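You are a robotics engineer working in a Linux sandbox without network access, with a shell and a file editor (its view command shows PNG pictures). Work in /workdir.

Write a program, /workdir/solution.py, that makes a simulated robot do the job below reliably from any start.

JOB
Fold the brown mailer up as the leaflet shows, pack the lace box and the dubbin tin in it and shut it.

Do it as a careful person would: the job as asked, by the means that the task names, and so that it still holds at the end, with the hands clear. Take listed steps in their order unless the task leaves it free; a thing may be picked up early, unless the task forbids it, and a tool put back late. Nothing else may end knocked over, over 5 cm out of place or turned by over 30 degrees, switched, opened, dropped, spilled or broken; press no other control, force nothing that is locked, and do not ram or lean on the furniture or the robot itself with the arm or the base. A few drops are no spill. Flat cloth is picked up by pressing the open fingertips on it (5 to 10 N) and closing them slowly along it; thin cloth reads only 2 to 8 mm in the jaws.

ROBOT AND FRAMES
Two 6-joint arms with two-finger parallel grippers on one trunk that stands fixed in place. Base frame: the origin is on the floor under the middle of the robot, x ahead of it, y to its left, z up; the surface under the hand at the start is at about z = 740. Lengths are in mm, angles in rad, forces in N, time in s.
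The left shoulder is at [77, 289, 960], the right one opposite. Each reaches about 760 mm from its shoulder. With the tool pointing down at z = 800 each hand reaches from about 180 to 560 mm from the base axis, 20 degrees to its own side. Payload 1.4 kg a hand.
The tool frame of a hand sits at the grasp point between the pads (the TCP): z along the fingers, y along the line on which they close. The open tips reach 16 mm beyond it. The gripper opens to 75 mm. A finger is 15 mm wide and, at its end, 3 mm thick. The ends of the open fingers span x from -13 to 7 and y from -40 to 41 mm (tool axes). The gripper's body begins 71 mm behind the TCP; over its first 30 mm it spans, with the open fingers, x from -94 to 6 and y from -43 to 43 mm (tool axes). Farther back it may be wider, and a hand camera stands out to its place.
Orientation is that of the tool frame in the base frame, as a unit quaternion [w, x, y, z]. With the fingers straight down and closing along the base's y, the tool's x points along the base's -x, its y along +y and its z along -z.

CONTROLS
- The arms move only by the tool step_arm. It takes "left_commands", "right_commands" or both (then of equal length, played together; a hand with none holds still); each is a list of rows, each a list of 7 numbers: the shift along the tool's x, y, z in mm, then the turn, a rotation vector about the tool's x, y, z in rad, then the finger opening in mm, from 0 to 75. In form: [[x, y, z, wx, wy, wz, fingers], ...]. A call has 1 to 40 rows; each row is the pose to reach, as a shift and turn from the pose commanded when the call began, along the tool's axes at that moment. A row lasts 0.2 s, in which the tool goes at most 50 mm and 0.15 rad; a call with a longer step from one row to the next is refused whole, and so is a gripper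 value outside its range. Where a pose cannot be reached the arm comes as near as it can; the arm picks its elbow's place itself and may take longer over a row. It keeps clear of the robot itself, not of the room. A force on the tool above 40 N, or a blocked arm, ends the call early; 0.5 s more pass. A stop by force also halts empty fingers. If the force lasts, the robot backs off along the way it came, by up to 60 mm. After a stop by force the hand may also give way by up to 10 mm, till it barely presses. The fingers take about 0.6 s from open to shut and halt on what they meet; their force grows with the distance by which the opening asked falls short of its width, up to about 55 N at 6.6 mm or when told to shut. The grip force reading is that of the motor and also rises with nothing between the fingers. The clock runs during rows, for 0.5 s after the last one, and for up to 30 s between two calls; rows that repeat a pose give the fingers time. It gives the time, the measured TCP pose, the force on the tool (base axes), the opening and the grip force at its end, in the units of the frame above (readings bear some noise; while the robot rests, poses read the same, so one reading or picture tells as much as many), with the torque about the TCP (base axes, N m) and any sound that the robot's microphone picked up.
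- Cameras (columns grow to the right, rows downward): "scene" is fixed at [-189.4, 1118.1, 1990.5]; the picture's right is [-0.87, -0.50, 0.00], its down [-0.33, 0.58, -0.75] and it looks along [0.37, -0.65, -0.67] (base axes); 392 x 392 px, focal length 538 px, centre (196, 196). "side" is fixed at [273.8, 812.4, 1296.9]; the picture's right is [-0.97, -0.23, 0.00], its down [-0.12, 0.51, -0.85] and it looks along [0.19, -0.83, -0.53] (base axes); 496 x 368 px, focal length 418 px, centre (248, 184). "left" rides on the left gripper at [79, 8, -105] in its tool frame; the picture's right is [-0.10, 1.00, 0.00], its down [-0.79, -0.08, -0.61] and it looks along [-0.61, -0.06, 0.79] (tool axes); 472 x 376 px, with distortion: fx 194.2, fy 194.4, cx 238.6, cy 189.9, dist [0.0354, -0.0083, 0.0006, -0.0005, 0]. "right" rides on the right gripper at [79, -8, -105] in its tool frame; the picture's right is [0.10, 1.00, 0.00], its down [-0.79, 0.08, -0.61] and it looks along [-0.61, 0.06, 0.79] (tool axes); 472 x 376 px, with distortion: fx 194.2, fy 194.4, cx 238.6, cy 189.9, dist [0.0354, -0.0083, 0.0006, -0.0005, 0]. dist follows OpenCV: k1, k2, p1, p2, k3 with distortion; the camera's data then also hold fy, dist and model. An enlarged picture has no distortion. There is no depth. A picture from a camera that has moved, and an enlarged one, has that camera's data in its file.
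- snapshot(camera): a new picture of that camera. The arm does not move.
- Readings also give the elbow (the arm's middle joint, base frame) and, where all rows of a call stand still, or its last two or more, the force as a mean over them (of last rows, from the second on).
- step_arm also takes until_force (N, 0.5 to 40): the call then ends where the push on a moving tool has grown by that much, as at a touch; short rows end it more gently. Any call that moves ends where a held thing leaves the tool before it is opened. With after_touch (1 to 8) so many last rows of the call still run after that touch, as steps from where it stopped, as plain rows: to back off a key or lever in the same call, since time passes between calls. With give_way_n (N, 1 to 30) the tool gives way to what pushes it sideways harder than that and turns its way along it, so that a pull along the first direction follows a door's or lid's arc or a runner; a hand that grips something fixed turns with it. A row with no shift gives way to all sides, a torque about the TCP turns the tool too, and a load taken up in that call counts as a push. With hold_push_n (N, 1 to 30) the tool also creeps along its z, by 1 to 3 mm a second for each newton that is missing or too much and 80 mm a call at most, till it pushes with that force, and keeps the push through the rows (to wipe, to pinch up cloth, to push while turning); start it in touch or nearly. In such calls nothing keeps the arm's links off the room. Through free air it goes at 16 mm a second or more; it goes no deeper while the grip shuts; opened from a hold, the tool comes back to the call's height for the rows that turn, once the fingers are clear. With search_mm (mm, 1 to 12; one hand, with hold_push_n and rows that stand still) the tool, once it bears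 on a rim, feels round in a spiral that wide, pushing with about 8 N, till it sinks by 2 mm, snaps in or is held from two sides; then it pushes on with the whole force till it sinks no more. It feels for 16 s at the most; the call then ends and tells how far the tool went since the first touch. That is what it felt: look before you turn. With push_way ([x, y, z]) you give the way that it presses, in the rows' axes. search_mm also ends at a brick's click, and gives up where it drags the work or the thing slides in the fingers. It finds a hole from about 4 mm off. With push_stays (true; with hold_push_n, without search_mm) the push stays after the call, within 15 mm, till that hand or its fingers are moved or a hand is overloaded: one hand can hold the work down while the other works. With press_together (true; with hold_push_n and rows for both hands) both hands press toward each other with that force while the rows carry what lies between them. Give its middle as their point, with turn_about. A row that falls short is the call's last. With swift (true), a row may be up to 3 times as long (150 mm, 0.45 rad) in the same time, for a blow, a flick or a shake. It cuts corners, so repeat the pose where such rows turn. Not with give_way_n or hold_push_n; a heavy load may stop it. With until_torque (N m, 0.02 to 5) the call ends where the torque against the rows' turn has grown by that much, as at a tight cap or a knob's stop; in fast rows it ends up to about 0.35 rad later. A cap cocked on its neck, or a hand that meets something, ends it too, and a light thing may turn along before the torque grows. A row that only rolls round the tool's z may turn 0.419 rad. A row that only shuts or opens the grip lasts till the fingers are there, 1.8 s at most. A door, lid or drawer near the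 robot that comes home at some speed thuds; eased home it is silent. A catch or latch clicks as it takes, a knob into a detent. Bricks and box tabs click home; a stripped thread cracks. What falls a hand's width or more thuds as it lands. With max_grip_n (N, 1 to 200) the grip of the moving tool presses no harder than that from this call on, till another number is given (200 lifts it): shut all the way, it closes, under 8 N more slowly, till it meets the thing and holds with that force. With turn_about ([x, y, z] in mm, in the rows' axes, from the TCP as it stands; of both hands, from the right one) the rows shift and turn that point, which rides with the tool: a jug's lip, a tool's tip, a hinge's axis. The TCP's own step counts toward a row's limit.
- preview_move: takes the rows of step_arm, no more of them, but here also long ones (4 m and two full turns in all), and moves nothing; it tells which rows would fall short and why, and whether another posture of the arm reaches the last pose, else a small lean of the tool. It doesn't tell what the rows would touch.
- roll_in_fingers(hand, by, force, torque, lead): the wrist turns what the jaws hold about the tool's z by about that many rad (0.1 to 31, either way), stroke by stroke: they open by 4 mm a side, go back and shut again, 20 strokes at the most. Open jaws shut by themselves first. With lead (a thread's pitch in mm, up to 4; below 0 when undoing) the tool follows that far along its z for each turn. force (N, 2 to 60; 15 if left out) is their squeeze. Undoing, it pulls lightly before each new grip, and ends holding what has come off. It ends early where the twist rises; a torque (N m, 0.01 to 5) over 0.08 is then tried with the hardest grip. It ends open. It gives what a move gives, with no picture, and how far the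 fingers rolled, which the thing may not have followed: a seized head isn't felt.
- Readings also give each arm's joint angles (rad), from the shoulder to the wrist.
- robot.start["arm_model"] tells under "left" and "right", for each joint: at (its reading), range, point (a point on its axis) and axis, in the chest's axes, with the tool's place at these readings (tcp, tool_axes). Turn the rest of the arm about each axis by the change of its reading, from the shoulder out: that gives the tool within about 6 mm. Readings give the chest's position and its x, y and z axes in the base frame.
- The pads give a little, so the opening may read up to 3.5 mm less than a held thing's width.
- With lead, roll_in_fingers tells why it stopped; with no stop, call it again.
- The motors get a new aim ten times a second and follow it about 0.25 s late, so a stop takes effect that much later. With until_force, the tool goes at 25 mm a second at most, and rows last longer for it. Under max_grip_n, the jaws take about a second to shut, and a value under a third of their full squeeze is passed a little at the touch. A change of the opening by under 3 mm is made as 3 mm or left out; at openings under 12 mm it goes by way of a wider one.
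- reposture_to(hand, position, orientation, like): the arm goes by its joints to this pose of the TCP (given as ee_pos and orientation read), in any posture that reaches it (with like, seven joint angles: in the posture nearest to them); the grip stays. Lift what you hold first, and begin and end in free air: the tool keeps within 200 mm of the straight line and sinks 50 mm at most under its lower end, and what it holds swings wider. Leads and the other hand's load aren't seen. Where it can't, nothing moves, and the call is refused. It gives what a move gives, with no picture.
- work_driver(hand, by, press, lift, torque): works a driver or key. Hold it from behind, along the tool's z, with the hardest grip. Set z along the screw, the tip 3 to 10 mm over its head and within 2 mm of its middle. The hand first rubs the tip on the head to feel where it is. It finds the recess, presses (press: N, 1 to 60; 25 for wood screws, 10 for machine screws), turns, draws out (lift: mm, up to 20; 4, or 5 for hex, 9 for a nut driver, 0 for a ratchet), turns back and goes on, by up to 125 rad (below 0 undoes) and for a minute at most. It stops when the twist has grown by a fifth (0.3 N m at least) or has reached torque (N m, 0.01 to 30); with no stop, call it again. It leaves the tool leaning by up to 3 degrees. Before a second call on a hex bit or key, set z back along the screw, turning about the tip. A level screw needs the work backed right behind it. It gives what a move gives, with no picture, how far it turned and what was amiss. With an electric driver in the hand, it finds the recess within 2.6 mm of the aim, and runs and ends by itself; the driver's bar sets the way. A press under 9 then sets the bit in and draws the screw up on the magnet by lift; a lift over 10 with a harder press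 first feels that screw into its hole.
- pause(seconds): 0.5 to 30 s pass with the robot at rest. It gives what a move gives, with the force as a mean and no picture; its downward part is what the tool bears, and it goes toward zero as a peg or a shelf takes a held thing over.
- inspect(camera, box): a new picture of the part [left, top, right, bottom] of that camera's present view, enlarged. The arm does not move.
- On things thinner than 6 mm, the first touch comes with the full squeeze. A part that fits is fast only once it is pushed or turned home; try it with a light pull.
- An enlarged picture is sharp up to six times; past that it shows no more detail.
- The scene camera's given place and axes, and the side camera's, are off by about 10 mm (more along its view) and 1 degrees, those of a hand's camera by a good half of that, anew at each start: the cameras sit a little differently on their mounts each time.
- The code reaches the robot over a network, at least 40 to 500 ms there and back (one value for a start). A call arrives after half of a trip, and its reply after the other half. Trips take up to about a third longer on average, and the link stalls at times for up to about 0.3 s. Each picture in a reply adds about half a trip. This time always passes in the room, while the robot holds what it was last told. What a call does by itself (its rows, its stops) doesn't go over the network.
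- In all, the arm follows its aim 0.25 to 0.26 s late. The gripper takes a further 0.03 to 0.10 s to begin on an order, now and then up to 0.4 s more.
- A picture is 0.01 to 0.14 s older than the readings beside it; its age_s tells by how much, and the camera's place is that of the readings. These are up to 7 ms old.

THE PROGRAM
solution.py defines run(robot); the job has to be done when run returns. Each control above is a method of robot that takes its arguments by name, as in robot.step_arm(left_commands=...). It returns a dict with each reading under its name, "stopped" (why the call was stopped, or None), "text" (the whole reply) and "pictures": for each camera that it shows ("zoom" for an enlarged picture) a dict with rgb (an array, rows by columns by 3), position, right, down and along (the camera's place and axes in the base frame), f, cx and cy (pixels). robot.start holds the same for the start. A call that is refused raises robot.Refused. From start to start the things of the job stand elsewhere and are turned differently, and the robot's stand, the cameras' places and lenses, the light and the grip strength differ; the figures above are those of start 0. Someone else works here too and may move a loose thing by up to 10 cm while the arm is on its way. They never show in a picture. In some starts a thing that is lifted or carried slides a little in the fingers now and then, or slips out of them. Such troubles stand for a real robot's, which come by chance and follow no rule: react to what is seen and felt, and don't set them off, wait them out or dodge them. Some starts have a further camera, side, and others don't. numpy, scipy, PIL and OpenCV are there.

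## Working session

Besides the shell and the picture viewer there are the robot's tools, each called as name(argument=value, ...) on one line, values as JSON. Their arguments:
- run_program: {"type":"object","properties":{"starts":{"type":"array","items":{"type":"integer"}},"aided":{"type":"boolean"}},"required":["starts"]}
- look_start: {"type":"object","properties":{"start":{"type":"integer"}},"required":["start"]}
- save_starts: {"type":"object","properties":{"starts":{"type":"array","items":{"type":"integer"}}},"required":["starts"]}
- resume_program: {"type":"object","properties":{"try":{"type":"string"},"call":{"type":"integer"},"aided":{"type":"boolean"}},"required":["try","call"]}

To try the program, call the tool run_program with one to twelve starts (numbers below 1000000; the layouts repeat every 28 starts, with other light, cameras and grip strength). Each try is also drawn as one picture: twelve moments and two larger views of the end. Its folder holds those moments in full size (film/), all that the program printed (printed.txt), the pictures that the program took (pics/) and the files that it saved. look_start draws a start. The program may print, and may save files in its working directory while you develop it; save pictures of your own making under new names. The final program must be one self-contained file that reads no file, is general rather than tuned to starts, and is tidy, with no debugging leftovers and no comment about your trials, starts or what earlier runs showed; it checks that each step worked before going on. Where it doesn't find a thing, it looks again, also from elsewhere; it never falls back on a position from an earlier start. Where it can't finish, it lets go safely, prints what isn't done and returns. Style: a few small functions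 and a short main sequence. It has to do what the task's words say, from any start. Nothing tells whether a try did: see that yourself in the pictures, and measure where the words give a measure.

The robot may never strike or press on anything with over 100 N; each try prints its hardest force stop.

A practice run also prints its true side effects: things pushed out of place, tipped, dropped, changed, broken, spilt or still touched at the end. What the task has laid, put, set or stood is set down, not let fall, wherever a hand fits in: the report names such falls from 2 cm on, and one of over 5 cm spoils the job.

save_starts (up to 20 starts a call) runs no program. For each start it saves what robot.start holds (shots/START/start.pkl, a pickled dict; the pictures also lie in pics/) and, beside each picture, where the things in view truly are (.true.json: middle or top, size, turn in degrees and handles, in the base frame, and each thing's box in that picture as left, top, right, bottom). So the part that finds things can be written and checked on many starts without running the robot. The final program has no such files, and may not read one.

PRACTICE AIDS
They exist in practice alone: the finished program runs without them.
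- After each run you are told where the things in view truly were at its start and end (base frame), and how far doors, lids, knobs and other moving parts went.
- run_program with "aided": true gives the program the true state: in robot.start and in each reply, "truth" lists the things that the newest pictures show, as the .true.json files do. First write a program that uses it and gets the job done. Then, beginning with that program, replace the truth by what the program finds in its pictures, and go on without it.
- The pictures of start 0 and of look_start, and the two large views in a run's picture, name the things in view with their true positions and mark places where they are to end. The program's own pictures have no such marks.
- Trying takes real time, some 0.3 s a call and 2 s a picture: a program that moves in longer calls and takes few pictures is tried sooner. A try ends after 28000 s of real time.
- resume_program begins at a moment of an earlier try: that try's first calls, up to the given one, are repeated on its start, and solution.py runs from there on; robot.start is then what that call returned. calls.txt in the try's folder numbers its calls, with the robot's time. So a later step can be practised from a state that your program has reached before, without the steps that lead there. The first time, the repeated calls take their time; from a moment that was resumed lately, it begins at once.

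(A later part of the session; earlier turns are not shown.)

```bash
cd /workdir && cat dry.py t.py kit.py clear.py; cat p.sh; cat surveys.py; cat lg.py; cat ov.py
```

```text
"""Offline run of bench functions against the clearance model (dev only)."""
exec(open('/workdir/kit.py').read())
import inspect
L, R = 'left', 'right'
def note(*a, **k): pass
log = note
def things(b): return ''
SOFT0 = SOFTNESS.copy()
class Dry(Bench):
    def __init__(s, M, soft=False):
        global SOFTNESS
        SOFTNESS = SOFT0 * soft; s.soft = soft
        st = pickle.load(open('/workdir/shots/0/start.pkl', 'rb'))
        s.arms = {h: Arm(h, st) for h in SIDE}; s.M = M; s.angles = {}; s.sets = [{}]; s.lim = 12; s.skip = (); s.n = s.clicks = 0; s.reply = dict(st, stopped=None); s.on = True; s.near, s.far, s.series, s.need = 200, 740, [], {}; s.robot = type('R', (), dict(pause=lambda **k: 0))
    def at(s, h): return s.arms[h].target()
    def force(s, h): return np.zeros(3)
    def measure(s, *a, **k): return 1.
    def put(s, **hands):
        for h, (p, t) in hands.items(): s.arms[h].command = s.arms[h].aim(s.spot(h, p, t)); s.arms[h].gap = 0
    def play(s, rows, options):
        s.n += 1; n = len(next(iter(rows.values()))); worst = {}; prev = None; mg = 9
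        for k in range(n):
            for h in rows: s.arms[h].command = rows[h][k]
            if not s.on: continue
            T = {h: s.arms[h].target() for h in SIDE}
            if prev is not None and all(abs(T[h] - prev[h]).max() < 1e-6 for h in SIDE): continue
            prev = T; qs = {h: Q(h, T[h])[0] for h in SIDE}; mg = min([mg] + [Q(h, T[h])[1] for h in rows])
            for h in rows:
                P = apply(rows[h][k] @ TIP, HULL); v = np.maximum(P[:, 0] - 160, P[:, 2] - 880).min()
                if v < worst.get(h[0] + 'BODY', (s.lim,))[0]: worst[h[0] + 'BODY'] = v, k, 0
                P = np.vstack(list(cloud(SIDE[h], qs[h], s.arms[h].gap).values())); v = s.far - (P[:, 0] - (P[:, 2] - 740) * .5).max()
                if v < worst.get(h[0] + 'LEAF', (s.lim,))[0]: worst[h[0] + 'LEAF'] = v, k, 0
            for i, a in enumerate(s.sets[:1] if s.soft else s.sets):
                for key, v in clearances(qs, {h: s.arms[h].gap for h in SIDE}, None if s.soft else s.M, a).items():
                    if key[0] == 'L': v -= 25
                    elif s.soft or 'platform' in key or key[0] not in [h[0] for h in rows] or 'finger-table' in key and v > 2: continue
                    if v < worst.get(key, (s.lim,))[0] and not any(w in key for w in s.skip): worst[key] = v, k, i
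        f = [x for x in inspect.stack()[1:] if x.function not in ('move', 'travel', 'rise', 'sweep', 'hold')][0]
        if (worst or mg < .16) and (f.function, f.lineno, tuple(worst)) != getattr(s, 'was', 0): print(f'{f.function}:{f.lineno} n{n} m{mg:.2f}', ' '.join(f'{k}={v[0]:.0f}@{v[1]}s{v[2]}' for k, v in sorted(worst.items(), key=lambda kv: kv[1])[:5]))
        s.was = f.function, f.lineno, tuple(worst)
A, B = on_table([370, -40, 0]), on_table([400, 0, -90])
exec(open('/workdir/dry.py').read())
import sys
def meas(s,hands=None,doubt=None,near=0):
    for k in doubt or {}: s.angles[k]=max(s.angles.get(k,0),12)
Dry.measure=meas
_hold=Bench.hold
def hold(s,h,p,tilt,newtons,height=50,brace=0): _hold(s,h,p,tilt,newtons-5,height,brace)
Dry.hold=hold
_lead=Bench.lead
def straddle(bench,h,stages):
    for x, z, lean, gap, down in stages: bench.move({h: bench.spot(h, np.array([x,-10,z]), (lean, 20), (0, 0, -down), -gap / 2)}, {h: gap}, step=8, turn=.08)
    return True
for ax,far,head in eval(sys.argv[1]):
    print('=====',ax,far,head)
    b = Dry(on_table([ax,-40 if head==0 else 40,head]),1); b.far=far; b.lim=int(sys.argv[3]) if len(sys.argv)>3 else 10; b.put(left=((200, -30, 130), (15,)), right=((200, -30, 130), (15,)))
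    for step in eval(sys.argv[2]):
        if step is not raise_front_and_back: b.M=on_table([np.clip(far - 200, 370, 380), 0, -90])
        step(b)
import glob, pickle
for f in sorted(glob.glob('/workdir/src/[a-w]_*.py')): exec(compile(open(f).read(), f, 'exec'))
exec(open('/workdir/clear.py').read())
np.set_printoptions(precision=1, suppress=True, linewidth=200)
def Q(h, T): return solve_joints(SIDE[h], T @ inv(TIP))
def test(tag, M, angles, pic=False, lim=25, **hands):
    qs, gaps, mg = {}, {}, []
    for h in SIDE:
        p, a, gap, *c = hands.get(h, ((300, -50, 150), (10,), 0))
        qs[h], m = Q(h, M @ hand(h, p, *a) @ pose(-np.array(c[0] if c else (0, 0, 0)))); gaps[h] = gap
        if h in hands: mg.append(f'{h[0]}{m:.2f}' + ('' if m > .1 else str(qs[h])))
    d = clearances(qs, gaps, M, angles)
    print(tag, *mg, ' '.join(f'{k}={v:.0f}' for k, v in sorted(d.items(), key=lambda kv: kv[1])[:6] if v < lim))
    if pic: draw(qs, gaps, M, angles)
def worst(M, angles, hands, skip=()):
    qs, gaps, m = {}, {}, 99
    for h in SIDE:
        p, a, gap, *c = hands.get(h, ((300, -50, 150), (10,), 0))
        qs[h], mg = Q(h, M @ hand(h, p, *a) @ pose(-np.array(c[0] if c else (0, 0, 0)))); gaps[h] = gap
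        if h in hands: m = min(m, mg * 100)
    d = clearances(qs, gaps, M, angles); d['reach'] = m
    for k in d:
        if 'finger-table' in k: d[k] *= 2
    return min((v, k) for k, v in d.items() if not any(s in k for s in skip))
def search(cases, x0, lo, hi, n=150, skip=(), seed=0, cap=30):
    """cases(x) -> list of (M, angles, hands)"""
    rng = np.random.default_rng(seed); lo, hi = np.array(lo, float), np.array(hi, float)
    def f(x, bar=-1e9):
        w = (99, '')
        for c in cases(x):
            w = min(w, worst(*c, skip))
            if w[0] <= bar: break
        return w
    x = np.array(x0, float); b = f(x)
    for i in range(n):
        if b[0] >= cap: break
        y = np.clip(x + (hi - lo) * rng.normal(size=len(x)) * rng.choice([.05, .15, .4]) * (rng.random(len(x)) < .6), lo, hi); v = f(y, b[0])
        if v[0] > b[0]: x, b = y, v
    print(np.round(x), f'{b[0]:.0f}', b[1]); return x
"""Offline clearance model (dev only). Exec'd after solution.py's definitions."""
from scipy.spatial import cKDTree
def _box(lo, hi, st=8):
    g = np.stack(np.meshgrid(*[np.linspace(a, b, max(2, int((b - a) / st) + 1)) for a, b in zip(lo, hi)]), -1).reshape(-1, 3)
    return g[((g == lo) | (g == hi)).any(1)]
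def _cyl(a, b, r, st=10):
    a, b = np.array(a, float), np.array(b, float); d = (b - a) / norm(b - a); u = np.cross(d, [.3, .5, .81]); u /= norm(u); v = np.cross(d, u)
    th = np.linspace(0, 2 * np.pi, max(6, int(6.3 * r / st)), endpoint=False); ring = np.outer(np.cos(th), u) + np.outer(np.sin(th), v)
    return np.vstack([a + (b - a) * t + r * ring for t in np.linspace(0, 1, int(norm(b - a) / st) + 2)] + [e + r * .5 * ring for e in (a, b)])
def _finger():
    P = []
    for z in np.r_[0:12:2, 12:86:4]:
        t = np.interp(z, [0, 27, 68, 85], [2.6, 7, 24, 5]); x0 = np.interp(z, [0, 3, 50, 75], [-4, -8, -49, -94])
        for x in np.linspace(x0, 6 if z else 4, max(3, int((6 - x0) / 5))): P += [(x, 0, -z), (x, t, -z)]
    return np.array(P)
FING = _finger()
BODY = np.vstack([_box((-94, -43, -105), (6, 43, -85)), _cyl((-44, 0, -105), (-44, 0, -213), 30), _box((-92, -20, -150), (-70, 20, -108))])
CAM = np.vstack([_cyl((-16, 0, -138), (80, 0, -135), 6), _cyl((76, 0, -118), (104, 0, -152), 17)])
def cloud(s, q, gap):
    L = links(s, q); T = L[-1] @ TIP
    f = FING + [0, gap / 2, 0]
    return dict(finger=apply(T, np.vstack([f, f * [1, -1, 1]])), body=apply(T, BODY), cam=apply(T, CAM + [0, 8 * s, 0]),
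        wrist=np.vstack([apply(L[3], _cyl((-70, 0, 74), (35, 0, 74), 32)), apply(L[3], _cyl((0, -45, 0), (0, 45, 0), 33)), _cyl(L[2][:3, 3], L[3][:3, 3], 28, 16)]))
TIPMASK = np.tile(FING[:, 2] > -13, 2)
def panel_dist(name, angles, P):
    Q = apply(inv(folded(name, angles)), P); poly = np.array(PANELS[name][3], float)
    a, b = poly, np.roll(poly, -1, 0); d = b - a; w = Q[:, None, :2] - a
    t = np.clip((w * d).sum(2) / (d * d).sum(1), 0, 1); e = norm(w - t[..., None] * d, axis=2).min(1)
    cr = d[:, 0] * w[..., 1] - d[:, 1] * w[..., 0]; inside = (cr >= -1e-6).all(1) | (cr <= 1e-6).all(1)
    return np.hypot(np.where(inside, 0, e), Q[:, 2] + 1.5) - 1.5
def clearances(qs, gaps, M, angles):
    C = {h: cloud(SIDE[h], qs[h], gaps[h]) for h in SIDE}; out = {}
    t = {k: cKDTree(v) for k, v in C['right'].items()}
    for a, P in C['left'].items():
        for b in t: out[f'L{a}-R{b}'] = t[b].query(P, distance_upper_bound=60)[0].min()
    for h in SIDE:
        c = dict(C[h]); c['finger'] = c['finger'][~TIPMASK]
        for a, P in c.items():
            out[f'{h[0]}{a}-table'] = P[:, 2].min() - 740 + (5 if a == 'finger' else 0)
            if a != 'finger': out[f'{h[0]}{a}-platform'] = np.hypot(np.maximum(P[:, 0] - 135, 0), np.maximum(P[:, 2] - 905, 0)).min()
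            if M is None: continue
            Q = apply(inv(M), P); Q = Q[Q[:, 2] < 260]
            if len(Q):
                for n in PANELS:
                    if abs(folded(n, angles) - np.eye(4)).max() > 1e-3: out[f'{h[0]}{a}-{n}'] = panel_dist(n, angles, Q).min()
    return out
def draw(qs, gaps, M, angles, file='/workdir/v/d.png'):
    im = np.full((420, 1260, 3), 255, np.uint8); I = inv(M)
    views = [lambda P: np.c_[210 + .7 * P[:, 0], 230 - .7 * P[:, 1]], lambda P: np.c_[630 + .7 * P[:, 0], 360 - .7 * P[:, 2]], lambda P: np.c_[1050 + .7 * P[:, 1], 360 - .7 * P[:, 2]]]
    for v in views:
        for h, col in (('left', (200, 0, 0)), ('right', (0, 0, 200))):
            for P in cloud(SIDE[h], qs[h], gaps[h]).values():
                for u in v(apply(I, P)).astype(int):
                    if 0 <= u[0] < 1260 and 0 <= u[1] < 420: im[u[1], u[0]] = col
        for n in PANELS: cv2.polylines(im, [v(apply(folded(n, angles), np.c_[PANELS[n][3], np.zeros(len(PANELS[n][3]))])).astype(np.int32)], True, (0, 130, 0), 1)
    cv2.imwrite(file, im)
#!/bin/bash
d=$(ls -d /workdir/runs/* | tail -1); [ -n "$1" ] && d=$(ls -d /workdir/runs/$1* | head -1)
sed -E 's/ [lr][bf]e=(89|90)//g; s/ [lr]iw=8[45]//g; s/ [lr]ow=90//g; s/ [lr]wt=9[45]//g; s/ [fb]w=90//g; s/.[a-z]+.: (90|89),? ?//g; s/, 741.0//; s/\.0([],])/\1/g; s/,t0//; s/  +/ /g' $d/printed.txt | cut -c1-200
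"""logged surveys with truth (dev)"""
exec(open('/workdir/kit.py').read())
NAME={'front wall':'front','back wall':'back','lid':'lid','tuck flap':'tuck'}
for h in SIDE: NAME.update({f'{h} outer wall':f'{h} outer',f'{h} wall top':f'{h} top',f'{h} inner wall':f'{h} inner',f'{h} front ear':f'{h} front ear',f'{h} back ear':f'{h} back ear',f'{h} lid wing':f'{h} wing'})
def surveys(pat):
    for f in sorted(glob.glob(f'/workdir/runs/{pat}*/log.pkl')):
        L=pickle.load(open(f,'rb'))['log']; T={}
        for i,e in enumerate(L):
            for t in e['r'].get('truth') or []:
                n=t['name'].replace('brown mailer ','')
                if n in NAME: T[NAME[n]]=t['now']
            if 'pic' in e and 'pic' in L[i-1] and e['pic'].get('hand')=='right' and L[i-1]['pic'].get('hand')=='left' and T.get('back',0)>50:
                nx=([v for v in L[i:] if 'cmd' in v]+[e])[0]
                yield f.split('/')[3][4:]+f"#{e['n']}", [(dict(v['pic'],rgb=v['pic']['rgb'].astype(np.float32)),v['eye']) for v in (L[i-1],e)], e['M'], e['angles'], dict(T), nx['M']
"""python3 lg.py run n0 n1 hand pad : fingertip place/force per call"""
exec(open('/workdir/kit.py').read())
import sys
d = pickle.load(open(glob.glob(f'/workdir/runs/{sys.argv[1]}*')[0] + '/log.pkl', 'rb'))
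b = Bench.__new__(Bench); b.arms = {}
for h in SIDE: a = b.arms[h] = Arm.__new__(Arm); vars(a).update(d['arms'][h])
h = {'l': 'left', 'r': 'right'}[sys.argv[4]]; pad = float(sys.argv[5])
for e in d['log']:
    if int(sys.argv[2]) <= e['n'] <= int(sys.argv[3]) and 'cmd' in e:
        b.reply, b.M = e['r'], e['M']; print(e['n'], b.where(h, pad), b.push(h), e['gap'][h], '| other', b.where(OTHER[h]), b.push(OTHER[h]))
"""overlay of the model on logged pictures: python3 ov.py run n1 n2 ..."""
exec(open('/workdir/kit.py').read())
import sys
from last import grid
def overlay(c, E, M, an, sc=2):
    im = cv2.resize(np.clip(c['rgb'][..., ::-1] * 1.3, 0, 255).astype(np.uint8), None, fx=sc, fy=sc, interpolation=cv2.INTER_CUBIC)
    for n in PANELS:
        P = apply(inv(E) @ M @ folded(n, an), RIMS[n][0] if len(RIMS[n][0]) else CORNERS[n]); P = P[P[:, 2] > 20]
        for u in (pixels(c, P) + .5) * sc: cv2.circle(im, (int(u[0]), int(u[1])), 1, (0, 255, 255), -1)
    return im
if __name__ == '__main__':
    d = pickle.load(open(glob.glob(f'/workdir/runs/{sys.argv[1]}*')[0] + '/log.pkl', 'rb')); ims = []
    for n in map(int, sys.argv[2:]):
        e = [e for e in d['log'] if e['n'] == n][0]; nx = ([v for v in d['log'] if v['n'] > n and 'cmd' in v] + [e])[0]
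        ims.append(overlay(e['pic'], e['eye'], nx['M'], nx['angles']))
    grid(ims, 2 if len(ims) < 5 else 3, sc=.85 if len(ims) < 5 else .62)
```

```bash
cd /workdir; ./p.sh 064_start2 | head -230
```

```text
== make_room 0 0 cpu 0
 blank 0.85 [448. 76.] -92.0
 bearings 8 7 [447.7 73.6] -94.52991815203933 [0.6 0.4 1. 0.6 0.9 0.6 0.3 0.6 0.7 0.6 0.5 0.8 0.8 0.6 0.3]
pick [ 349.8 -232.2] (array([ 353.8, -230.7]), 167) lac[356, -232, 748],-14 inM[308.2 -69.4 5. ] dub[345, 272, 749],-42,t0 inM[-192.9 -124.3 6. ] #40 M[452, 69],-95,t0 
lead lag[0. 0. 0.] #41 [311.4 -70. 26.3] F [-0.7 -0.4 0.3] g75 M[452, 69],-95 
lead lag[0. 0. 0.] #42 [310.9 -69.1 1.5] F [ 0. -0.5 -0.4] g75 M[452, 69],-95 
pick [337.6 276.4] (array([339.4, 276.7]), 0) lac[363, -456, 748],-1 inM[530.8 -42.9 5. ] dub[345, 272, 749],-42,t0 inM[-192.9 -124.3 6. ] #54 M[452, 69],-95,t0 
lead lag[0. 0. 0.] #55 [ 193. -124.5 26.5] F [-0.3 1.1 -0.9] g75 M[452, 69],-95 
lead lag[0. 0. 0.] #56 [ 193.1 -124.9 1.5] F [-0.6 -0.1 -0.3] g75 M[452, 69],-95 
 blank 0.91 [448. 76.] -96.00000000000001
lay [-77. -33.2] -85 far 768.0 near 260.0 #67 M[452, 69],-95 
 blank 0.81 [384. 36.] -96.00000000000001
lay [-10.6 3.8] -82 far 768.0 near 260.0 #72 M[385, 32, 742],-98 
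 blank 0.84 [396. 24.] -164.0
lay [-26.9 14.7] -15 far 768.0 near 260.0 #77 M[402, 22, 742],-165 
 blank 0.81 [376. 32.] -164.0
lay [-8.6 7.2] -14 far 768.0 near 260.0 #82 M[384, 29],-166 
 blank 0.80 [368. 32.] -180.0
lay [-0.2 9. ] 0 far 768.0 near 260.0 #87 M[377, 27, 742],179 
 bearings 8 8 [372.8 30.1] 179.16072312217204 [0.3 0.3 0.6 1. 1.1 0.8 0.7 1.1 0.3 0.5 0.2 0.9 0.8 0.7 0.3 0.8]
== raise_front_and_back 122 248 cpu 13
 arc 18 [118.3 -32. 15.1] [-14.2 1.4 1.8]
 arc 36 [ 70.6 -17.6 32.5] [0.1 0.1 0.7]
 seen #145 [372.8 31.2] 179.5 s=31.7 {'f': 5} | true M[377, 27],179 fw=4
 arc 18 [109.9 -29.9 16.7] [-3.4 0.6 4.5]
 arc 36 [101.1 -28.4 33.8] [-2.2 -0.4 4.6]
 arc 54 [ 92.4 -29. 43.7] [-2.3 -0.6 4. ]
 seen #154 [371.8 30.9] 179.4 s=32.6 {'f': 24} | true M[377, 27],179 fw=24
 arc 18 [296.3 -0.7 11.2] [-15.7 0.7 2. ]
 arc 36 [289.9 0.1 25.6] [-12. 0.3 -1.3]
 arc 54 [280.2 -0.6 38.1] [-10.3 0.5 -4.1]
 seen #177 [369.6 25.5] 179.1 s=3.3 {'t': 17} | true M[375, 22, 742],179 fw=24 tf=20
pass 1 #191 [ 3.3 -2.4 180.8] F [-0.1 0.5 -1.4] g0 M[373, 28],179 bw=97 fw=24 l=10 tf=24
under #193 [113.6 0.4 18.2] F [ 0.4 -0.2 -0.4] g0 M[373, 28],179 bw=47 fw=24 l=1 tf=21
overfold 8 #204 [13.2 -2.5 21.7] F [-13.3 -2.4 -16.9] g0 M[373, 29],179 bw=152 fw=24 l=-57 lbe=-48 rbe=-48 tf=10
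held #218 [ 26.7 -10.5 3.2] F [ -0.9 1.6 -20.4] g0 M[373, 29],179 bw=85 fw=24 l=-30 lbe=-24 rbe=-24
overfold 5 #228 [ 16.9 -25. 18.6] F [-8.6 -0.9 -9.7] g0 M[373, 29],179 bw=84 fw=160 l=-30 lbe=-24 lfe=-74 rbe=-24 rfe=-74
 seen #233 [364. 36.6] 178.7 s=2.3 {'b': 87, 'l': -38, 'f': 98} | true M[373, 29],179 bw=84 fw=95 l=-30 lbe=-24 lfe=-41 rbe=-24 rfe=-41 tf=15
pinched #236 [-60.9 -36.2 39. ] F [-1.5 1.7 -0.5] g3 M[373, 34, 742],178 bw=83 l=-30 lbe=-24 lfe=-41 rbe=-24 rfe=-41
 seen #242 [378.9 7.4] -90.5 s=0.8 {'b': 78, 'l': -34, 'f': 101} | true M[384, 3, 742],-91 lbe=-24 lfe=-41 rbe=-24 rfe=-41
== turn_ears_in 242 474 cpu 16
-1 ear half #254 [131.8 -45.1 15.1] F [-0.9 0.8 -0.2] g0 M[384, 3],-91 bw=77 l=-31 lbe=-24 lfe=26 rbe=-24 rfe=-41
-1 ear #255 [ 58.7 -37.1 16.8] F [-0.6 0.3 0.2] g0 M[384, 3],-91 bw=77 fw=87 l=-31 lbe=-24 lfe=153 rbe=-24 rfe=-41
-1 ear off #256 [178.6 -11. 120.2] F [1. 2.2 0.4] g0 M[384, 3],-91 bw=77 fw=85 lbe=-24 lfe=88 rbe=-24 rfe=-41
1 ear half #258 [131.2 45.2 13.9] F [-1.1 -1.7 0.6] g0 M[384, 3],-91 bw=77 fw=85 lbe=34 lfe=88 rbe=-24 rfe=-41
1 ear #259 [57.8 37.2 18.8] F [-0.9 0.1 -2. ] g0 M[384, 3],-91 bw=77 fw=85 l=-31 lbe=146 lfe=88 rbe=-24 rfe=-41
1 ear off #260 [180.5 10.1 117.8] F [ 0.9 -0.7 1.1] g0 M[384, 3],-91 bw=77 fw=85 lbe=84 lfe=88 rbe=-24 rfe=-41
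-1 ear half #272 [130.4 -45.4 15.1] F [-1.6 1.1 -0.5] g0 M[384, 3],-91 bw=77 l=-31 lbe=84 lfe=88 rbe=-24 rfe=27
-1 ear #273 [ 59.1 -36.4 18. ] F [-0.5 -0. -0.9] g0 M[384, 3],-91 bw=77 fw=87 l=-31 lbe=84 lfe=88 rbe=-24 rfe=153
-1 ear off #274 [179.6 -10.2 120.2] F [ 0.6 -0.7 0.9] g0 M[384, 3],-91 bw=77 fw=85 lbe=84 lfe=88 rbe=-24 rfe=88
1 ear half #276 [131.3 45.9 15.4] F [-1.1 -2.2 0.7] g0 M[384, 3],-91 bw=77 fw=85 lbe=84 lfe=88 rbe=36 rfe=88
1 ear #277 [57.7 35. 17.8] F [-1. 0.2 -0.8] g0 M[384, 3],-91 bw=76 fw=85 l=-31 lbe=84 lfe=88 rbe=146 rfe=88
1 ear off #278 [181.6 10.6 118.2] F [ 0.4 -0.5 1. ] g0 M[384, 3],-91 bw=76 fw=85 lbe=84 lfe=88 rbe=84 rfe=88
== lock_sides 278 580 cpu 16
 arc 18 [222.2 -15.7 15.4] [-11.4 1.2 -2. ]
 arc 36 [216.1 -16.3 30.7] [-10.7 0.4 -3.3]
 arc 54 [204.6 -16.3 44.6] [-7.4 1.5 -5.5]
 seen #287 [378.8 12.3] -90.1 s=2.2 {'ri': 9} | true M[385, 10],-91 bw=76 fw=85 l=-31 lbe=84 lfe=88 rbe=84 rfe=88 riw=12 rwt=-1
nudge #289 [ 71.6 -59.9 47.4] F [-0.2 1.3 -0.4] g0 M[385, 10],-91 bw=76 l=-31 lbe=84 lfe=88 rbe=84 rfe=88 riw=12 rwt=-1
nudged #290 [170.6 -88.8 110.1] F [-0.1 -1.1 -0. ] g0 M[385, 10],-91 bw=76 l=-31 lbe=84 lfe=88 rbe=84 rfe=88 riw=12 rwt=-1
nudge #292 [122.8 105.2 124.8] F [-1.1 -2.3 -0.2] g0 M[385, 10],-91 bw=92 l=-24 lbe=84 lfe=88 rbe=84 rfe=88 rlw=3 tf=15
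nudged #293 [188.8 134.7 135.3] F [0.5 2.4 0.3] g0 M[385, 10],-91 bw=86 l=-26 lbe=84 lfe=88 rbe=84 rfe=88 rlw=2
side up #297 [126.3 -9.1 89.2] F [-1.3 0.2 -0.4] g40 M[386, 11],-91 bw=85 lbe=84 lfe=88 rbe=86 rfe=88 riw=22 rlw=1 row=65 rwt=7
jaw 100 85 lag[0. 0. 0.] #298 [100.4 -9.8 85.2] F [-0.8 0.4 1.1] g40 M[386, 11],-91 bw=85 lbe=84 lfe=88 riw=19 rlw=1 row=84 rwt=6
jaw 88 82 lag[-1.7 1.3 0.7] #300 [ 89. -11.9 80.7] F [-2.8 1.8 -1.7] g40 M[386, 11],-91 bw=85 lbe=84 lfe=88 riw=23 rlw=1 rwt=10
jaw 80 75 lag[-1.7 1.3 0.7] #301 [ 81. -10.2 75.3] F [-3. -0.9 -5.6] g40 M[386, 11],-91 bw=85 lbe=84 lfe=88 riw=30 rlw=1 rwt=29
jaw 76 66 lag[-1.7 1.3 0.7] #302 [ 75.8 -11.2 66.2] F [-1.9 1.7 -5.2] g40 M[386, 11],-91 bw=85 lbe=84 lfe=88 riw=30 rlw=1 rwt=59
jaw 73 58 lag[-0.7 1.7 -0.5] #304 [ 71.9 -10.5 57.3] F [-0.5 1.3 -4.5] g40 M[386, 11],-91 bw=85 lbe=84 lfe=88 riw=29 rlw=1 rwt=80
jaw 71 51 lag[-0.7 1.7 -0.5] #305 [ 69.4 -10.6 51.1] F [-0.6 -0.7 -2.9] g37 M[386, 11],-91 bw=85 lbe=84 lfe=88 riw=28 rlw=1 rwt=90
jaw 71 43 lag[-0.7 1.7 -0.5] #306 [68.8 -9.9 43.6] F [-0.8 0.2 -3.6] g32 M[386, 11],-91 bw=85 lbe=84 lfe=88 riw=39 rlw=1 rwt=96
jaw 73 34 lag[ 2. 1.5 -1.5] #308 [73.3 -9.6 33.1] F [ 1.8 1.2 -1.9] g30 M[386, 11],-91 bw=86 l=-26 lbe=84 lfe=88 riw=54 rlw=1 row=89 rwt=97
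jaw 72 26 lag[ 5.9 -1.4 -3.3] #311 [70.5 -7.6 26.2] F [ 1.9 -0.6 -1.1] g33 M[386, 11],-91 bw=86 l=-26 lbe=84 lfe=88 riw=56 rlw=1 row=89 rwt=98
jaw 70 19 lag[ 5.9 -1.4 -3.3] #312 [69.4 -8.6 19.6] F [ 0.4 -0.2 -1.2] g36 M[386, 11],-91 bw=86 l=-26 lbe=84 lfe=88 riw=57 rlw=1 row=89 rwt=98
pinched #313 [ 96.9 -11.6 18.6] F [-0.4 0.2 7.9] g8 M[386, 8, 742],-91 bw=86 fw=88 l=-26 lbe=84 lfe=88 riw=106 rlw=1 rwt=74
grip 200 #314 [ 95.3 -10.6 20.2] F [ -0.4 3.5 -21.1] g8 M[386, 8],-91 bw=86 fw=88 l=-26 lbe=84 lfe=88 riw=106 rlw=1 rwt=75
grip 26 #315 [95.2 -9.5 19.8] F [ 0.5 0. -20.6] g9 M[386, 8],-91 bw=86 fw=88 l=-26 lbe=84 lfe=88 riw=105 rlw=1 rwt=76
 # 316 heard: click, click
grip 19 #316 [ 95.1 -10. 19.3] F [ 0.9 1.7 -20.4] g9 M[386, 8],-91 bw=87 fw=88 l=-26 lbe=84 lfe=88 riw=100 rlw=1 rwt=80
press 0 #321 [76.1 -0.1 61.6] F [-0. -0. -0.7] g0 M[386, 8],-91 bw=88 fw=88 l=-26 lbe=84 lfe=88 riw=99 rlw=1 rwt=80
press 10 #322 [79.2 -1.8 56.1] F [-0.7 -1.5 -7. ] g0 M[386, 8],-91 bw=88 fw=88 l=-26 lbe=84 lfe=88 riw=99 rlw=1 rwt=80
press 20 #323 [78.6 -1.6 56.7] F [ 1.7 -2.4 -13.2] g0 M[386, 8],-91 bw=88 fw=88 l=-26 lbe=84 lfe=88 riw=94 rlw=1 rwt=85
press 25 #324 [79. -3.4 54.8] F [ 2. -1.5 -19. ] g0 M[386, 8],-91 bw=88 fw=88 l=-26 lbe=84 lfe=88 riw=86 rlw=1
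side 2 clicks #325 [150.6 -1. 118.5] F [-0.7 0.7 1.1] g0 M[386, 8],-91 bw=88 fw=88 l=-26 lbe=84 lfe=88 rlw=1
 seen #330 [380. 12.] -90.7 s=0.7 {'l': -30} | true M[386, 8],-91 lbe=84 lfe=88 rlw=1
 arc 18 [227.7 -17.6 14.4] [-12.8 0.8 -0.8]
 arc 36 [220.6 -18. 31.4] [-11. 0.5 -3. ]
 arc 54 [209.7 -16.5 45.7] [-9.3 -0.8 -6.5]
 seen #350 [379.9 13.9] -90.7 s=2.1 {'li': 14} | true M[386, 8],-91 bw=88 fw=88 lbe=84 lfe=88 liw=13
side up #354 [127.5 -9.9 87.3] F [-1. 1.1 0.5] g40 M[386, 7],-91 bw=88 fw=88 lbe=87 lfe=88 liw=23 low=64 lwt=7
jaw 100 85 lag[-0.9 0.7 1.3] #356 [100.8 -10.4 83.4] F [-0.9 0.2 0.6] g40 M[386, 7],-91 bw=88 fw=88 liw=20 low=84 lwt=5
jaw 88 82 lag[-0.9 0.7 1.3] #357 [ 88.5 -10.5 81.9] F [-1.5 0.9 -3.2] g40 M[386, 7],-91 bw=88 fw=88 liw=22 lwt=7
jaw 80 75 lag[-0.9 0.7 1.3] #358 [80.6 -9.8 75.8] F [-2.8 0.6 -5.2] g40 M[386, 7],-91 bw=88 fw=88 liw=32 lwt=26
jaw 76 66 lag[-0.4 -0.2 -0.3] #360 [75.2 -9.8 65.9] F [-0.6 -0.6 -5.3] g40 M[386, 7],-91 bw=88 fw=88 liw=31 lwt=60
jaw 73 58 lag[-0.4 -0.2 -0.3] #361 [ 71.6 -10.3 58.1] F [-0.6 -0.1 -3.8] g40 M[386, 7],-91 bw=88 fw=88 liw=30 lwt=80
jaw 71 51 lag[-0.4 -0.2 -0.3] #362 [ 69.6 -10.7 51. ] F [-0.7 1.1 -3.1] g37 M[386, 7],-91 bw=88 fw=88 liw=28 lwt=93
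jaw 71 43 lag[1.5 0.4 0.2] #364 [69.7 -9.9 42.7] F [ 2.2 0.2 -1.5] g34 M[386, 7],-91 bw=88 fw=88 liw=36 low=89 lwt=98
jaw 73 34 lag[ 5.6 0.6 -1.7] #367 [71.8 -8.9 34. ] F [ 1.9 -0. -2.9] g30 M[386, 7],-91 bw=88 fw=88 liw=51 low=89 lwt=99
jaw 72 26 lag[ 6.9 -0.8 -2.4] #369 [70.3 -7.5 26.7] F [ 1.3 -0.1 -1.5] g33 M[386, 7],-91 bw=88 fw=88 liw=55 low=89 lwt=98
jaw 70 19 lag[ 6.9 -0.8 -2.4] #370 [68.7 -6.7 19.9] F [ 1.5 -1.7 -1.5] g36 M[386, 7],-91 bw=88 fw=88 liw=58 low=89 lwt=98
pinched #371 [92.7 -9.4 18.8] F [ 1.9 -1. 6.5] g8 M[386, 9],-91 bw=86 fw=86 liw=111 lwt=69
grip 200 #372 [94.5 -9.2 18.8] F [ 0.6 1.2 -21.1] g8 M[386, 9],-91 bw=87 fw=87 liw=110 lwt=70
grip 26 #373 [94.6 -7.7 19.3] F [ -0.5 0.3 -21.7] g9 M[386, 9],-91 bw=87 fw=87 liw=108 lwt=72
grip 19 #374 [93.9 -8.6 18.2] F [ 1.1 -0.4 -20. ] g9 M[386, 9],-91 bw=87 fw=87 liw=104 lwt=77
 # 375 heard: click, click
grip 13 #375 [94.1 -8.8 17.2] F [ 0.1 0.4 -15.9] g9 M[386, 9],-91 bw=89 fw=89 liw=99 lwt=82
press 0 #380 [77.3 0.7 60.7] F [-0. -0.9 0.2] g0 M[386, 9],-91 bw=89 fw=89 liw=98 lwt=82
press 10 #381 [78.2 -0.4 57.3] F [-0.2 -1.1 -7.2] g0 M[386, 9],-91 bw=89 fw=89 liw=98 lwt=82
press 20 #382 [77.3 -0.5 56.8] F [ 1.7 -1.5 -13.7] g0 M[386, 9],-91 bw=89 fw=89 liw=88 lwt=92
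press 25 #383 [77.2 -1.2 56.9] F [ 2.3 -0.6 -19.9] g0 M[386, 9],-91 bw=89 fw=89 liw=86
side 2 clicks #384 [151. -1.1 117.1] F [0.4 0.5 0.3] g0 M[386, 9],-91 bw=89 fw=89
 seen #389 [380.4 13.9] -90.6 s=0.8 {'l': -28} | true M[386, 9],-91 rlw=1
== crease_lid 389 780 cpu 19
lead lag[-2.1 -5.7 4.5] #403 [123.5 104.8 108.1] F [-5.1 -2.9 0.1] g55 M[387, 8],-92 fw=89 llw=27
lead lag[-4.1 -6.8 6. ] #405 [110.4 92.5 114.3] F [-2.1 -3.6 1.7] g55 M[387, 8],-92 fw=89 llw=48
lead lag[-4.1 -6.8 6. ] #406 [ 93.7 80.6 118.5] F [-2.2 1.2 0.5] g55 M[387, 8],-92 fw=89 l=-21 llw=81
lead lag[ 1.6 -3.6 2.3] #409 [ 77.4 79.9 116.4] F [-1.1 3.5 -0.4] g56 M[387, 8],-92 fw=89 l=-30 llw=106
lead lag[ 1.8 -4.5 4.4] #411 [ 69.3 74.5 118.3] F [-1. 1.4 0.4] g40 M[387, 8],-92 fw=89 l=-29 llw=116
lead lag[ 1.8 -4.5 4.4] #412 [ 54.3 76.4 117.6] F [-1.4 -1. 0.6] g34 M[387, 8],-92 fw=89 l=-28 llw=137 tf=16
pinched #413 [ 54.9 81.9 114.1] F [0.1 1.4 0.4] g14 M[387, 8],-92 bw=91 fw=89 l=-26 llw=160 tf=14
wing off #415 [189.2 78.2 127.1] F [-0.6 -2.1 0.3] g48 M[387, 8],-92 bw=91 fw=89 llw=93
 seen #419 [380.8 10.5] -91.6 s=0.8 {'l': -25, 'lw': 97, 'rw': -1, 't': 24} | true M[387, 8],-92 llw=93 rlw=1
lead lag[-2.1 5.2 3. ] #432 [122.3 106. 107.9] F [-3.3 -1.4 1.1] g55 M[388, 9],-91 bw=91 rlw=23
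lead lag[-3.5 5.5 5. ] #434 [109.7 92.6 114.7] F [-2.1 -3.2 2.4] g55 M[388, 9],-91 bw=91 rlw=50
lead lag[-3.5 5.5 5. ] #435 [ 94.1 80.7 118. ] F [-1.9 2. 0.5] g55 M[388, 9],-91 bw=91 l=-22 rlw=81
lead lag[1.6 2.9 1.4] #438 [ 77. 79.6 115.3] F [-0.8 1.9 0.1] g56 M[388, 9],-91 l=-30 rlw=106
lead lag[0.6 4.1 3.2] #440 [ 70.1 74.6 117.6] F [-1.3 -2.4 1.3] g40 M[388, 9],-91 l=-29 rlw=116
lead lag[0.6 4.1 3.2] #441 [ 54.1 76.1 118.5] F [-1.7 -1.7 -0.1] g34 M[388, 9],-91 l=-27 rlw=138 tf=15
pinched #442 [ 55. 81.9 114.8] F [-0.2 0.3 -0.3] g15 M[388, 9],-91 bw=91 l=-26 rlw=161 tf=14
wing off #444 [189.1 78.7 128.8] F [ 0. -1.5 0.9] g48 M[388, 9],-91 bw=91
gripped #447 [ 62.7 118.2 192.5] F [-1. 0.4 -0.4] g2 M[388, 9],-91 rlw=94 tf=22
folded #448 [ 62.1 102.5 164.4] F [-2.9 0.6 -2.4] g2 M[388, 9],-91 bw=89 l=-35 rlw=94 tf=105
tuck off #451 [141.8 78.4 220.8] F [-0.5 -0.4 0.9] g40 M[388, 9],-91 bw=89
 seen #455 [381.8 14.4] -90.1 s=0.8 {'l': -26, 'lw': 99, 'rw': 97, 't': 54} | true M[388, 9],-91 llw=93 rlw=94
== pack_both 455 904 cpu 21
pick [ 358.2 -455.6] (array([ 357.8, -456.7]), 179) lac[363, -456, 748],-1 inM[465.4 -16.9 5. ] dub[388, 450, 749],-42,t0 inM[-440.9 -7.7 6. ] #459 M[388, 9],-91,t0 bw=89 l=-28 llw=93 rlw=94 tf=59
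lead lag[0. 0. 0.] #460 [470.1 -22.5 26.8] F [-0. 0.5 0.1] g75 M[388, 9],-91 bw=89 l=-28 llw=93 rlw=94 tf=59
lead lag[0. 0. 0.] #461 [470. -22.8 2.4] F [-0.2 0.4 -1.2] g75 M[388, 9],-91 bw=89 l=-28 llw=93 rlw=94 tf=59
 seen #465 [384. 12.] -90.7 s=5.6 {} | true M[388, 9],-91 llw=93 rlw=94
seat [ 0.8 -0. 0. ] False lac[365, -204, 830],89,t1 inM[213.4 -19.3 87. ] dub[388, 450, 749],-42 inM[-440.9 -7.7 6. ] #465 [211.9 -19.8 83. ] F [-0.7 -0.3 0.5] g39 M[388, 9],-91,t0 llw=93 rlw=94
 seen #467 [384.5 12.4] -91.0 s=0.8 {} | true M[388, 9],-91 bw=89 l=-28 rlw=94
lead lag[ 2.2 0.5 -0.5] #469 [ 24.7 -12.8 70.3] F [-1.5 0.2 -0.2] g39 M[388, 9],-91 bw=89 l=-28 rlw=94
lead lag[ 2.2 0.5 -0.5] #470 [24.9 -0.1 32.5] F [-1.5 1.8 0.8] g39 M[388, 9],-91 bw=89 l=-28 rlw=94
lead lag[-2.7 -4.8 -0.6] #473 [23.1 3.4 9.8] F [ 2. -1.4 -0. ] g39 M[388, 9, 742],-91 bw=89 l=-27
 seen #478 [384.4 13.4] -90.8 s=0.8 {} | true M[388, 9],-91 bw=89 l=-28 llw=93 rlw=94 tf=59
packed [20.9 6.1 0. ] lac[393, -13, 751],88 inM[21.9 5.4 8. ] dub[388, 450, 749],-42,t0 inM[-440.9 -7.7 6. ] #478 M[388, 9],-91,t0 bw=89 l=-28 llw=93 rlw=94 tf=59
pick [380.3 455.6] (array([379.1, 455.7]), 0) lac[393, -13, 751],88 inM[21.9 5.4 8. ] dub[388, 450, 749],-42,t0 inM[-440.9 -7.7 6. ] #483 M[388, 9],-91,t0 bw=89 l=-28 rlw=94 tf=59
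lead lag[0. 0. 0.] #484 [441.5 -11.5 26.6] F [ 0.7 0.4 -0. ] g75 M[388, 9],-91 bw=89 l=-28 rlw=94 tf=59
lead lag[0. 0. 0.] #485 [441.3 -11.2 2.4] F [ 1.4 -0.6 -0.4] g75 M[388, 9],-91 bw=89 l=-28 rlw=94 tf=59
 seen #489 [387.4 11.5] -88.2 s=3.4 {} | true M[388, 9],-91 llw=93 rlw=94
seat [-3.6 -0. 0. ] False lac[393, -13, 751],88 inM[21.9 5.4 8. ] dub[372, 224, 832],-163,t1 inM[-214.7 -19.7 89. ] #489 [217.2 -12.7 82.9] F [-0.4 -0.2 -0.3] g51 M[388, 9],-91,t0 llw=93 rlw=94
 seen #491 [385.8 12.3] -90.6 s=0.9 {} | true M[388, 9],-91 bw=89 l=-28 llw=93 tf=59
lead lag[ 2.3 0.1 -0.3] #494 [ 61.8 -13.8 69.7] F [-0.9 2. 0.9] g51 M[388, 9],-91 bw=89 l=-28 llw=93 tf=59
lead lag[ 2.3 0.1 -0.3] #495 [62.2 -0.4 32.5] F [-1.5 2.6 -0.9] g51 M[388, 9, 742],-91 bw=89 l=-29 llw=93
lead lag[ 2.3 0.1 -0.3] #496 [61.2 1.4 11.7] F [ 0.3 0.5 -0. ] g51 M[388, 9],-91 bw=89 l=-30 llw=93
lead lag[-0.1 0.9 0.2] #499 [52.1 0.9 9.8] F [-0.6 -0.3 1. ] g51 M[388, 9],-91 bw=89 l=-30 llw=93
 seen #504 [385. 10.5] -90.4 s=1.0 {} | true M[388, 9],-91 bw=89 l=-30 llw=93 rlw=94 tf=57
packed [-48.4 2.4 0. ] lac[393, -13, 751],88 inM[21.9 5.4 8. ] dub[390, 62, 752],-163,t0 inM[-53. 1.1 9. ] #504 M[388, 9],-91,t0 bw=89 l=-30 llw=93 rlw=94 tf=57
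== shut 505 985 cpu 23
 seen #508 [383.7 12.7] -90.7 s=0.7 {'l': -31, 'lw': 94, 'rw': 94, 't': 54} | true M[388, 9],-91 llw=93 rlw=94
lid -20 #523 [ 51.1 96.1 145.5] F [ 0.1 -3.6 0.1] g0 M[388, 9],-91 bw=91 l=-15 llw=93 rlw=94 tf=57
lid 0 #524 [ 50.7 66.2 152.1] F [-0.5 -3.4 0.8] g0 M[388, 9],-91 bw=91 l=-1 llw=93 rlw=94 tf=57
lid 15 #525 [ 49.7 42.7 150.9] F [-0.9 -1.6 0.4] g0 M[388, 9],-91 bw=91 l=13 llw=93 rlw=94 tf=57
lid 30 #526 [ 49.7 21.8 144.7] F [-0.4 -2.8 -0.3] g0 M[388, 9],-91 l=27 llw=93 rlw=94 tf=57
lid 45 #527 [ 49. 2.7 131.7] F [-0.4 -3.6 -0. ] g0 M[388, 9],-91 l=41 llw=93 rlw=94 tf=57
lid 60 #528 [ 48.9 -13.6 114.4] F [ 0. -3. -0.7] g0 M[388, 9],-91 l=56 llw=93 rlw=93 tf=57
let go #529 [129.4 21.4 158.2] F [ 0.7 1.6 -0.5] g0 M[388, 9],-91 bw=91 l=26 llw=93 rlw=93 tf=57
lead lag[0. 0. 0.] #531 [-35.4 -8.4 153. ] F [ 2.3 -2.2 -1.2] g75 M[388, 9],-91 bw=91 l=35 llw=93 rlw=93 tf=68
lead lag[0. 0. 0.] #532 [-35.8 -25.6 122.9] F [ 1.5 -0.9 -1. ] g75 M[388, 9],-91 bw=91 l=48 llw=93 rlw=93 tf=72
lead lag[ 2.4 -0.5 -2.1] #534 [-32.8 -25.3 111.4] F [-0.2 1.6 -1.6] g69 M[388, 9],-91 bw=91 l=50 llw=93 rlw=93 tf=81
lead lag[9.4 2. 0.4] #537 [-31.9 -25.6 108.7] F [-1.5 3.5 -1.8] g56 M[388, 9],-91 bw=91 l=52 llw=93 rlw=93 tf=93
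lead lag[9.4 2. 0.4] #538 [-33.3 -23.5 104.4] F [ 1.3 1. -3.5] g43 M[388, 9],-91 bw=91 l=56 llw=93 rlw=93 tf=106
lead lag[9.4 2. 0.4] #539 [-33.3 -27.5 92.8] F [ 2.2 2.7 -1.8] g43 M[388, 9],-91 bw=91 l=63 llw=93 rlw=93 tf=107
lead lag[9.4 2. 0.4] #540 [-32.2 -30.9 80.3] F [ 1.2 2.7 -2. ] g43 M[388, 9],-91 l=71 llw=93 rlw=93 tf=108
turned #541 [-34.1 -15.8 97.5] F [-1.5 0.5 -0.4] g43 M[388, 9],-91 l=66 llw=93 rlw=93 tf=104
press 80 0 #543 [-34.5 -15.6 86.4] F [ 2.1 -1.5 -1.9] g70 M[388, 9],-91 bw=91 fw=89 l=75 llw=93 rlw=93 tf=101
press 90 3 #544 [-19. -24.1 67. ] F [ 0.4 -0.7 -2.6] g70 M[388, 9],-91 fw=89 l=88 llw=93 rlw=93 tf=91
press 90 12 #545 [-16. -27.7 61.9] F [ 1.5 0.9 -8.5] g70 M[388, 9],-91 fw=89 l=91 llw=93 rlw=93 tf=88
off #546 [-19.1 -60.6 145.3] F [-0.6 0.6 0.9] g70 M[388, 9],-91 bw=91 fw=89 l=91 llw=93 rlw=93 tf=88
 seen #550 [380.6 12.5] -91.2 s=0.7 {'l': 123} | true M[388, 9],-91 llw=93 rlw=93
END 550 1057 lac[392, -13, 751],88 inM[21.9 4.4 8. ] dub[390, 62, 752],-163,t0 inM[-53. 1.1 9. ]
```

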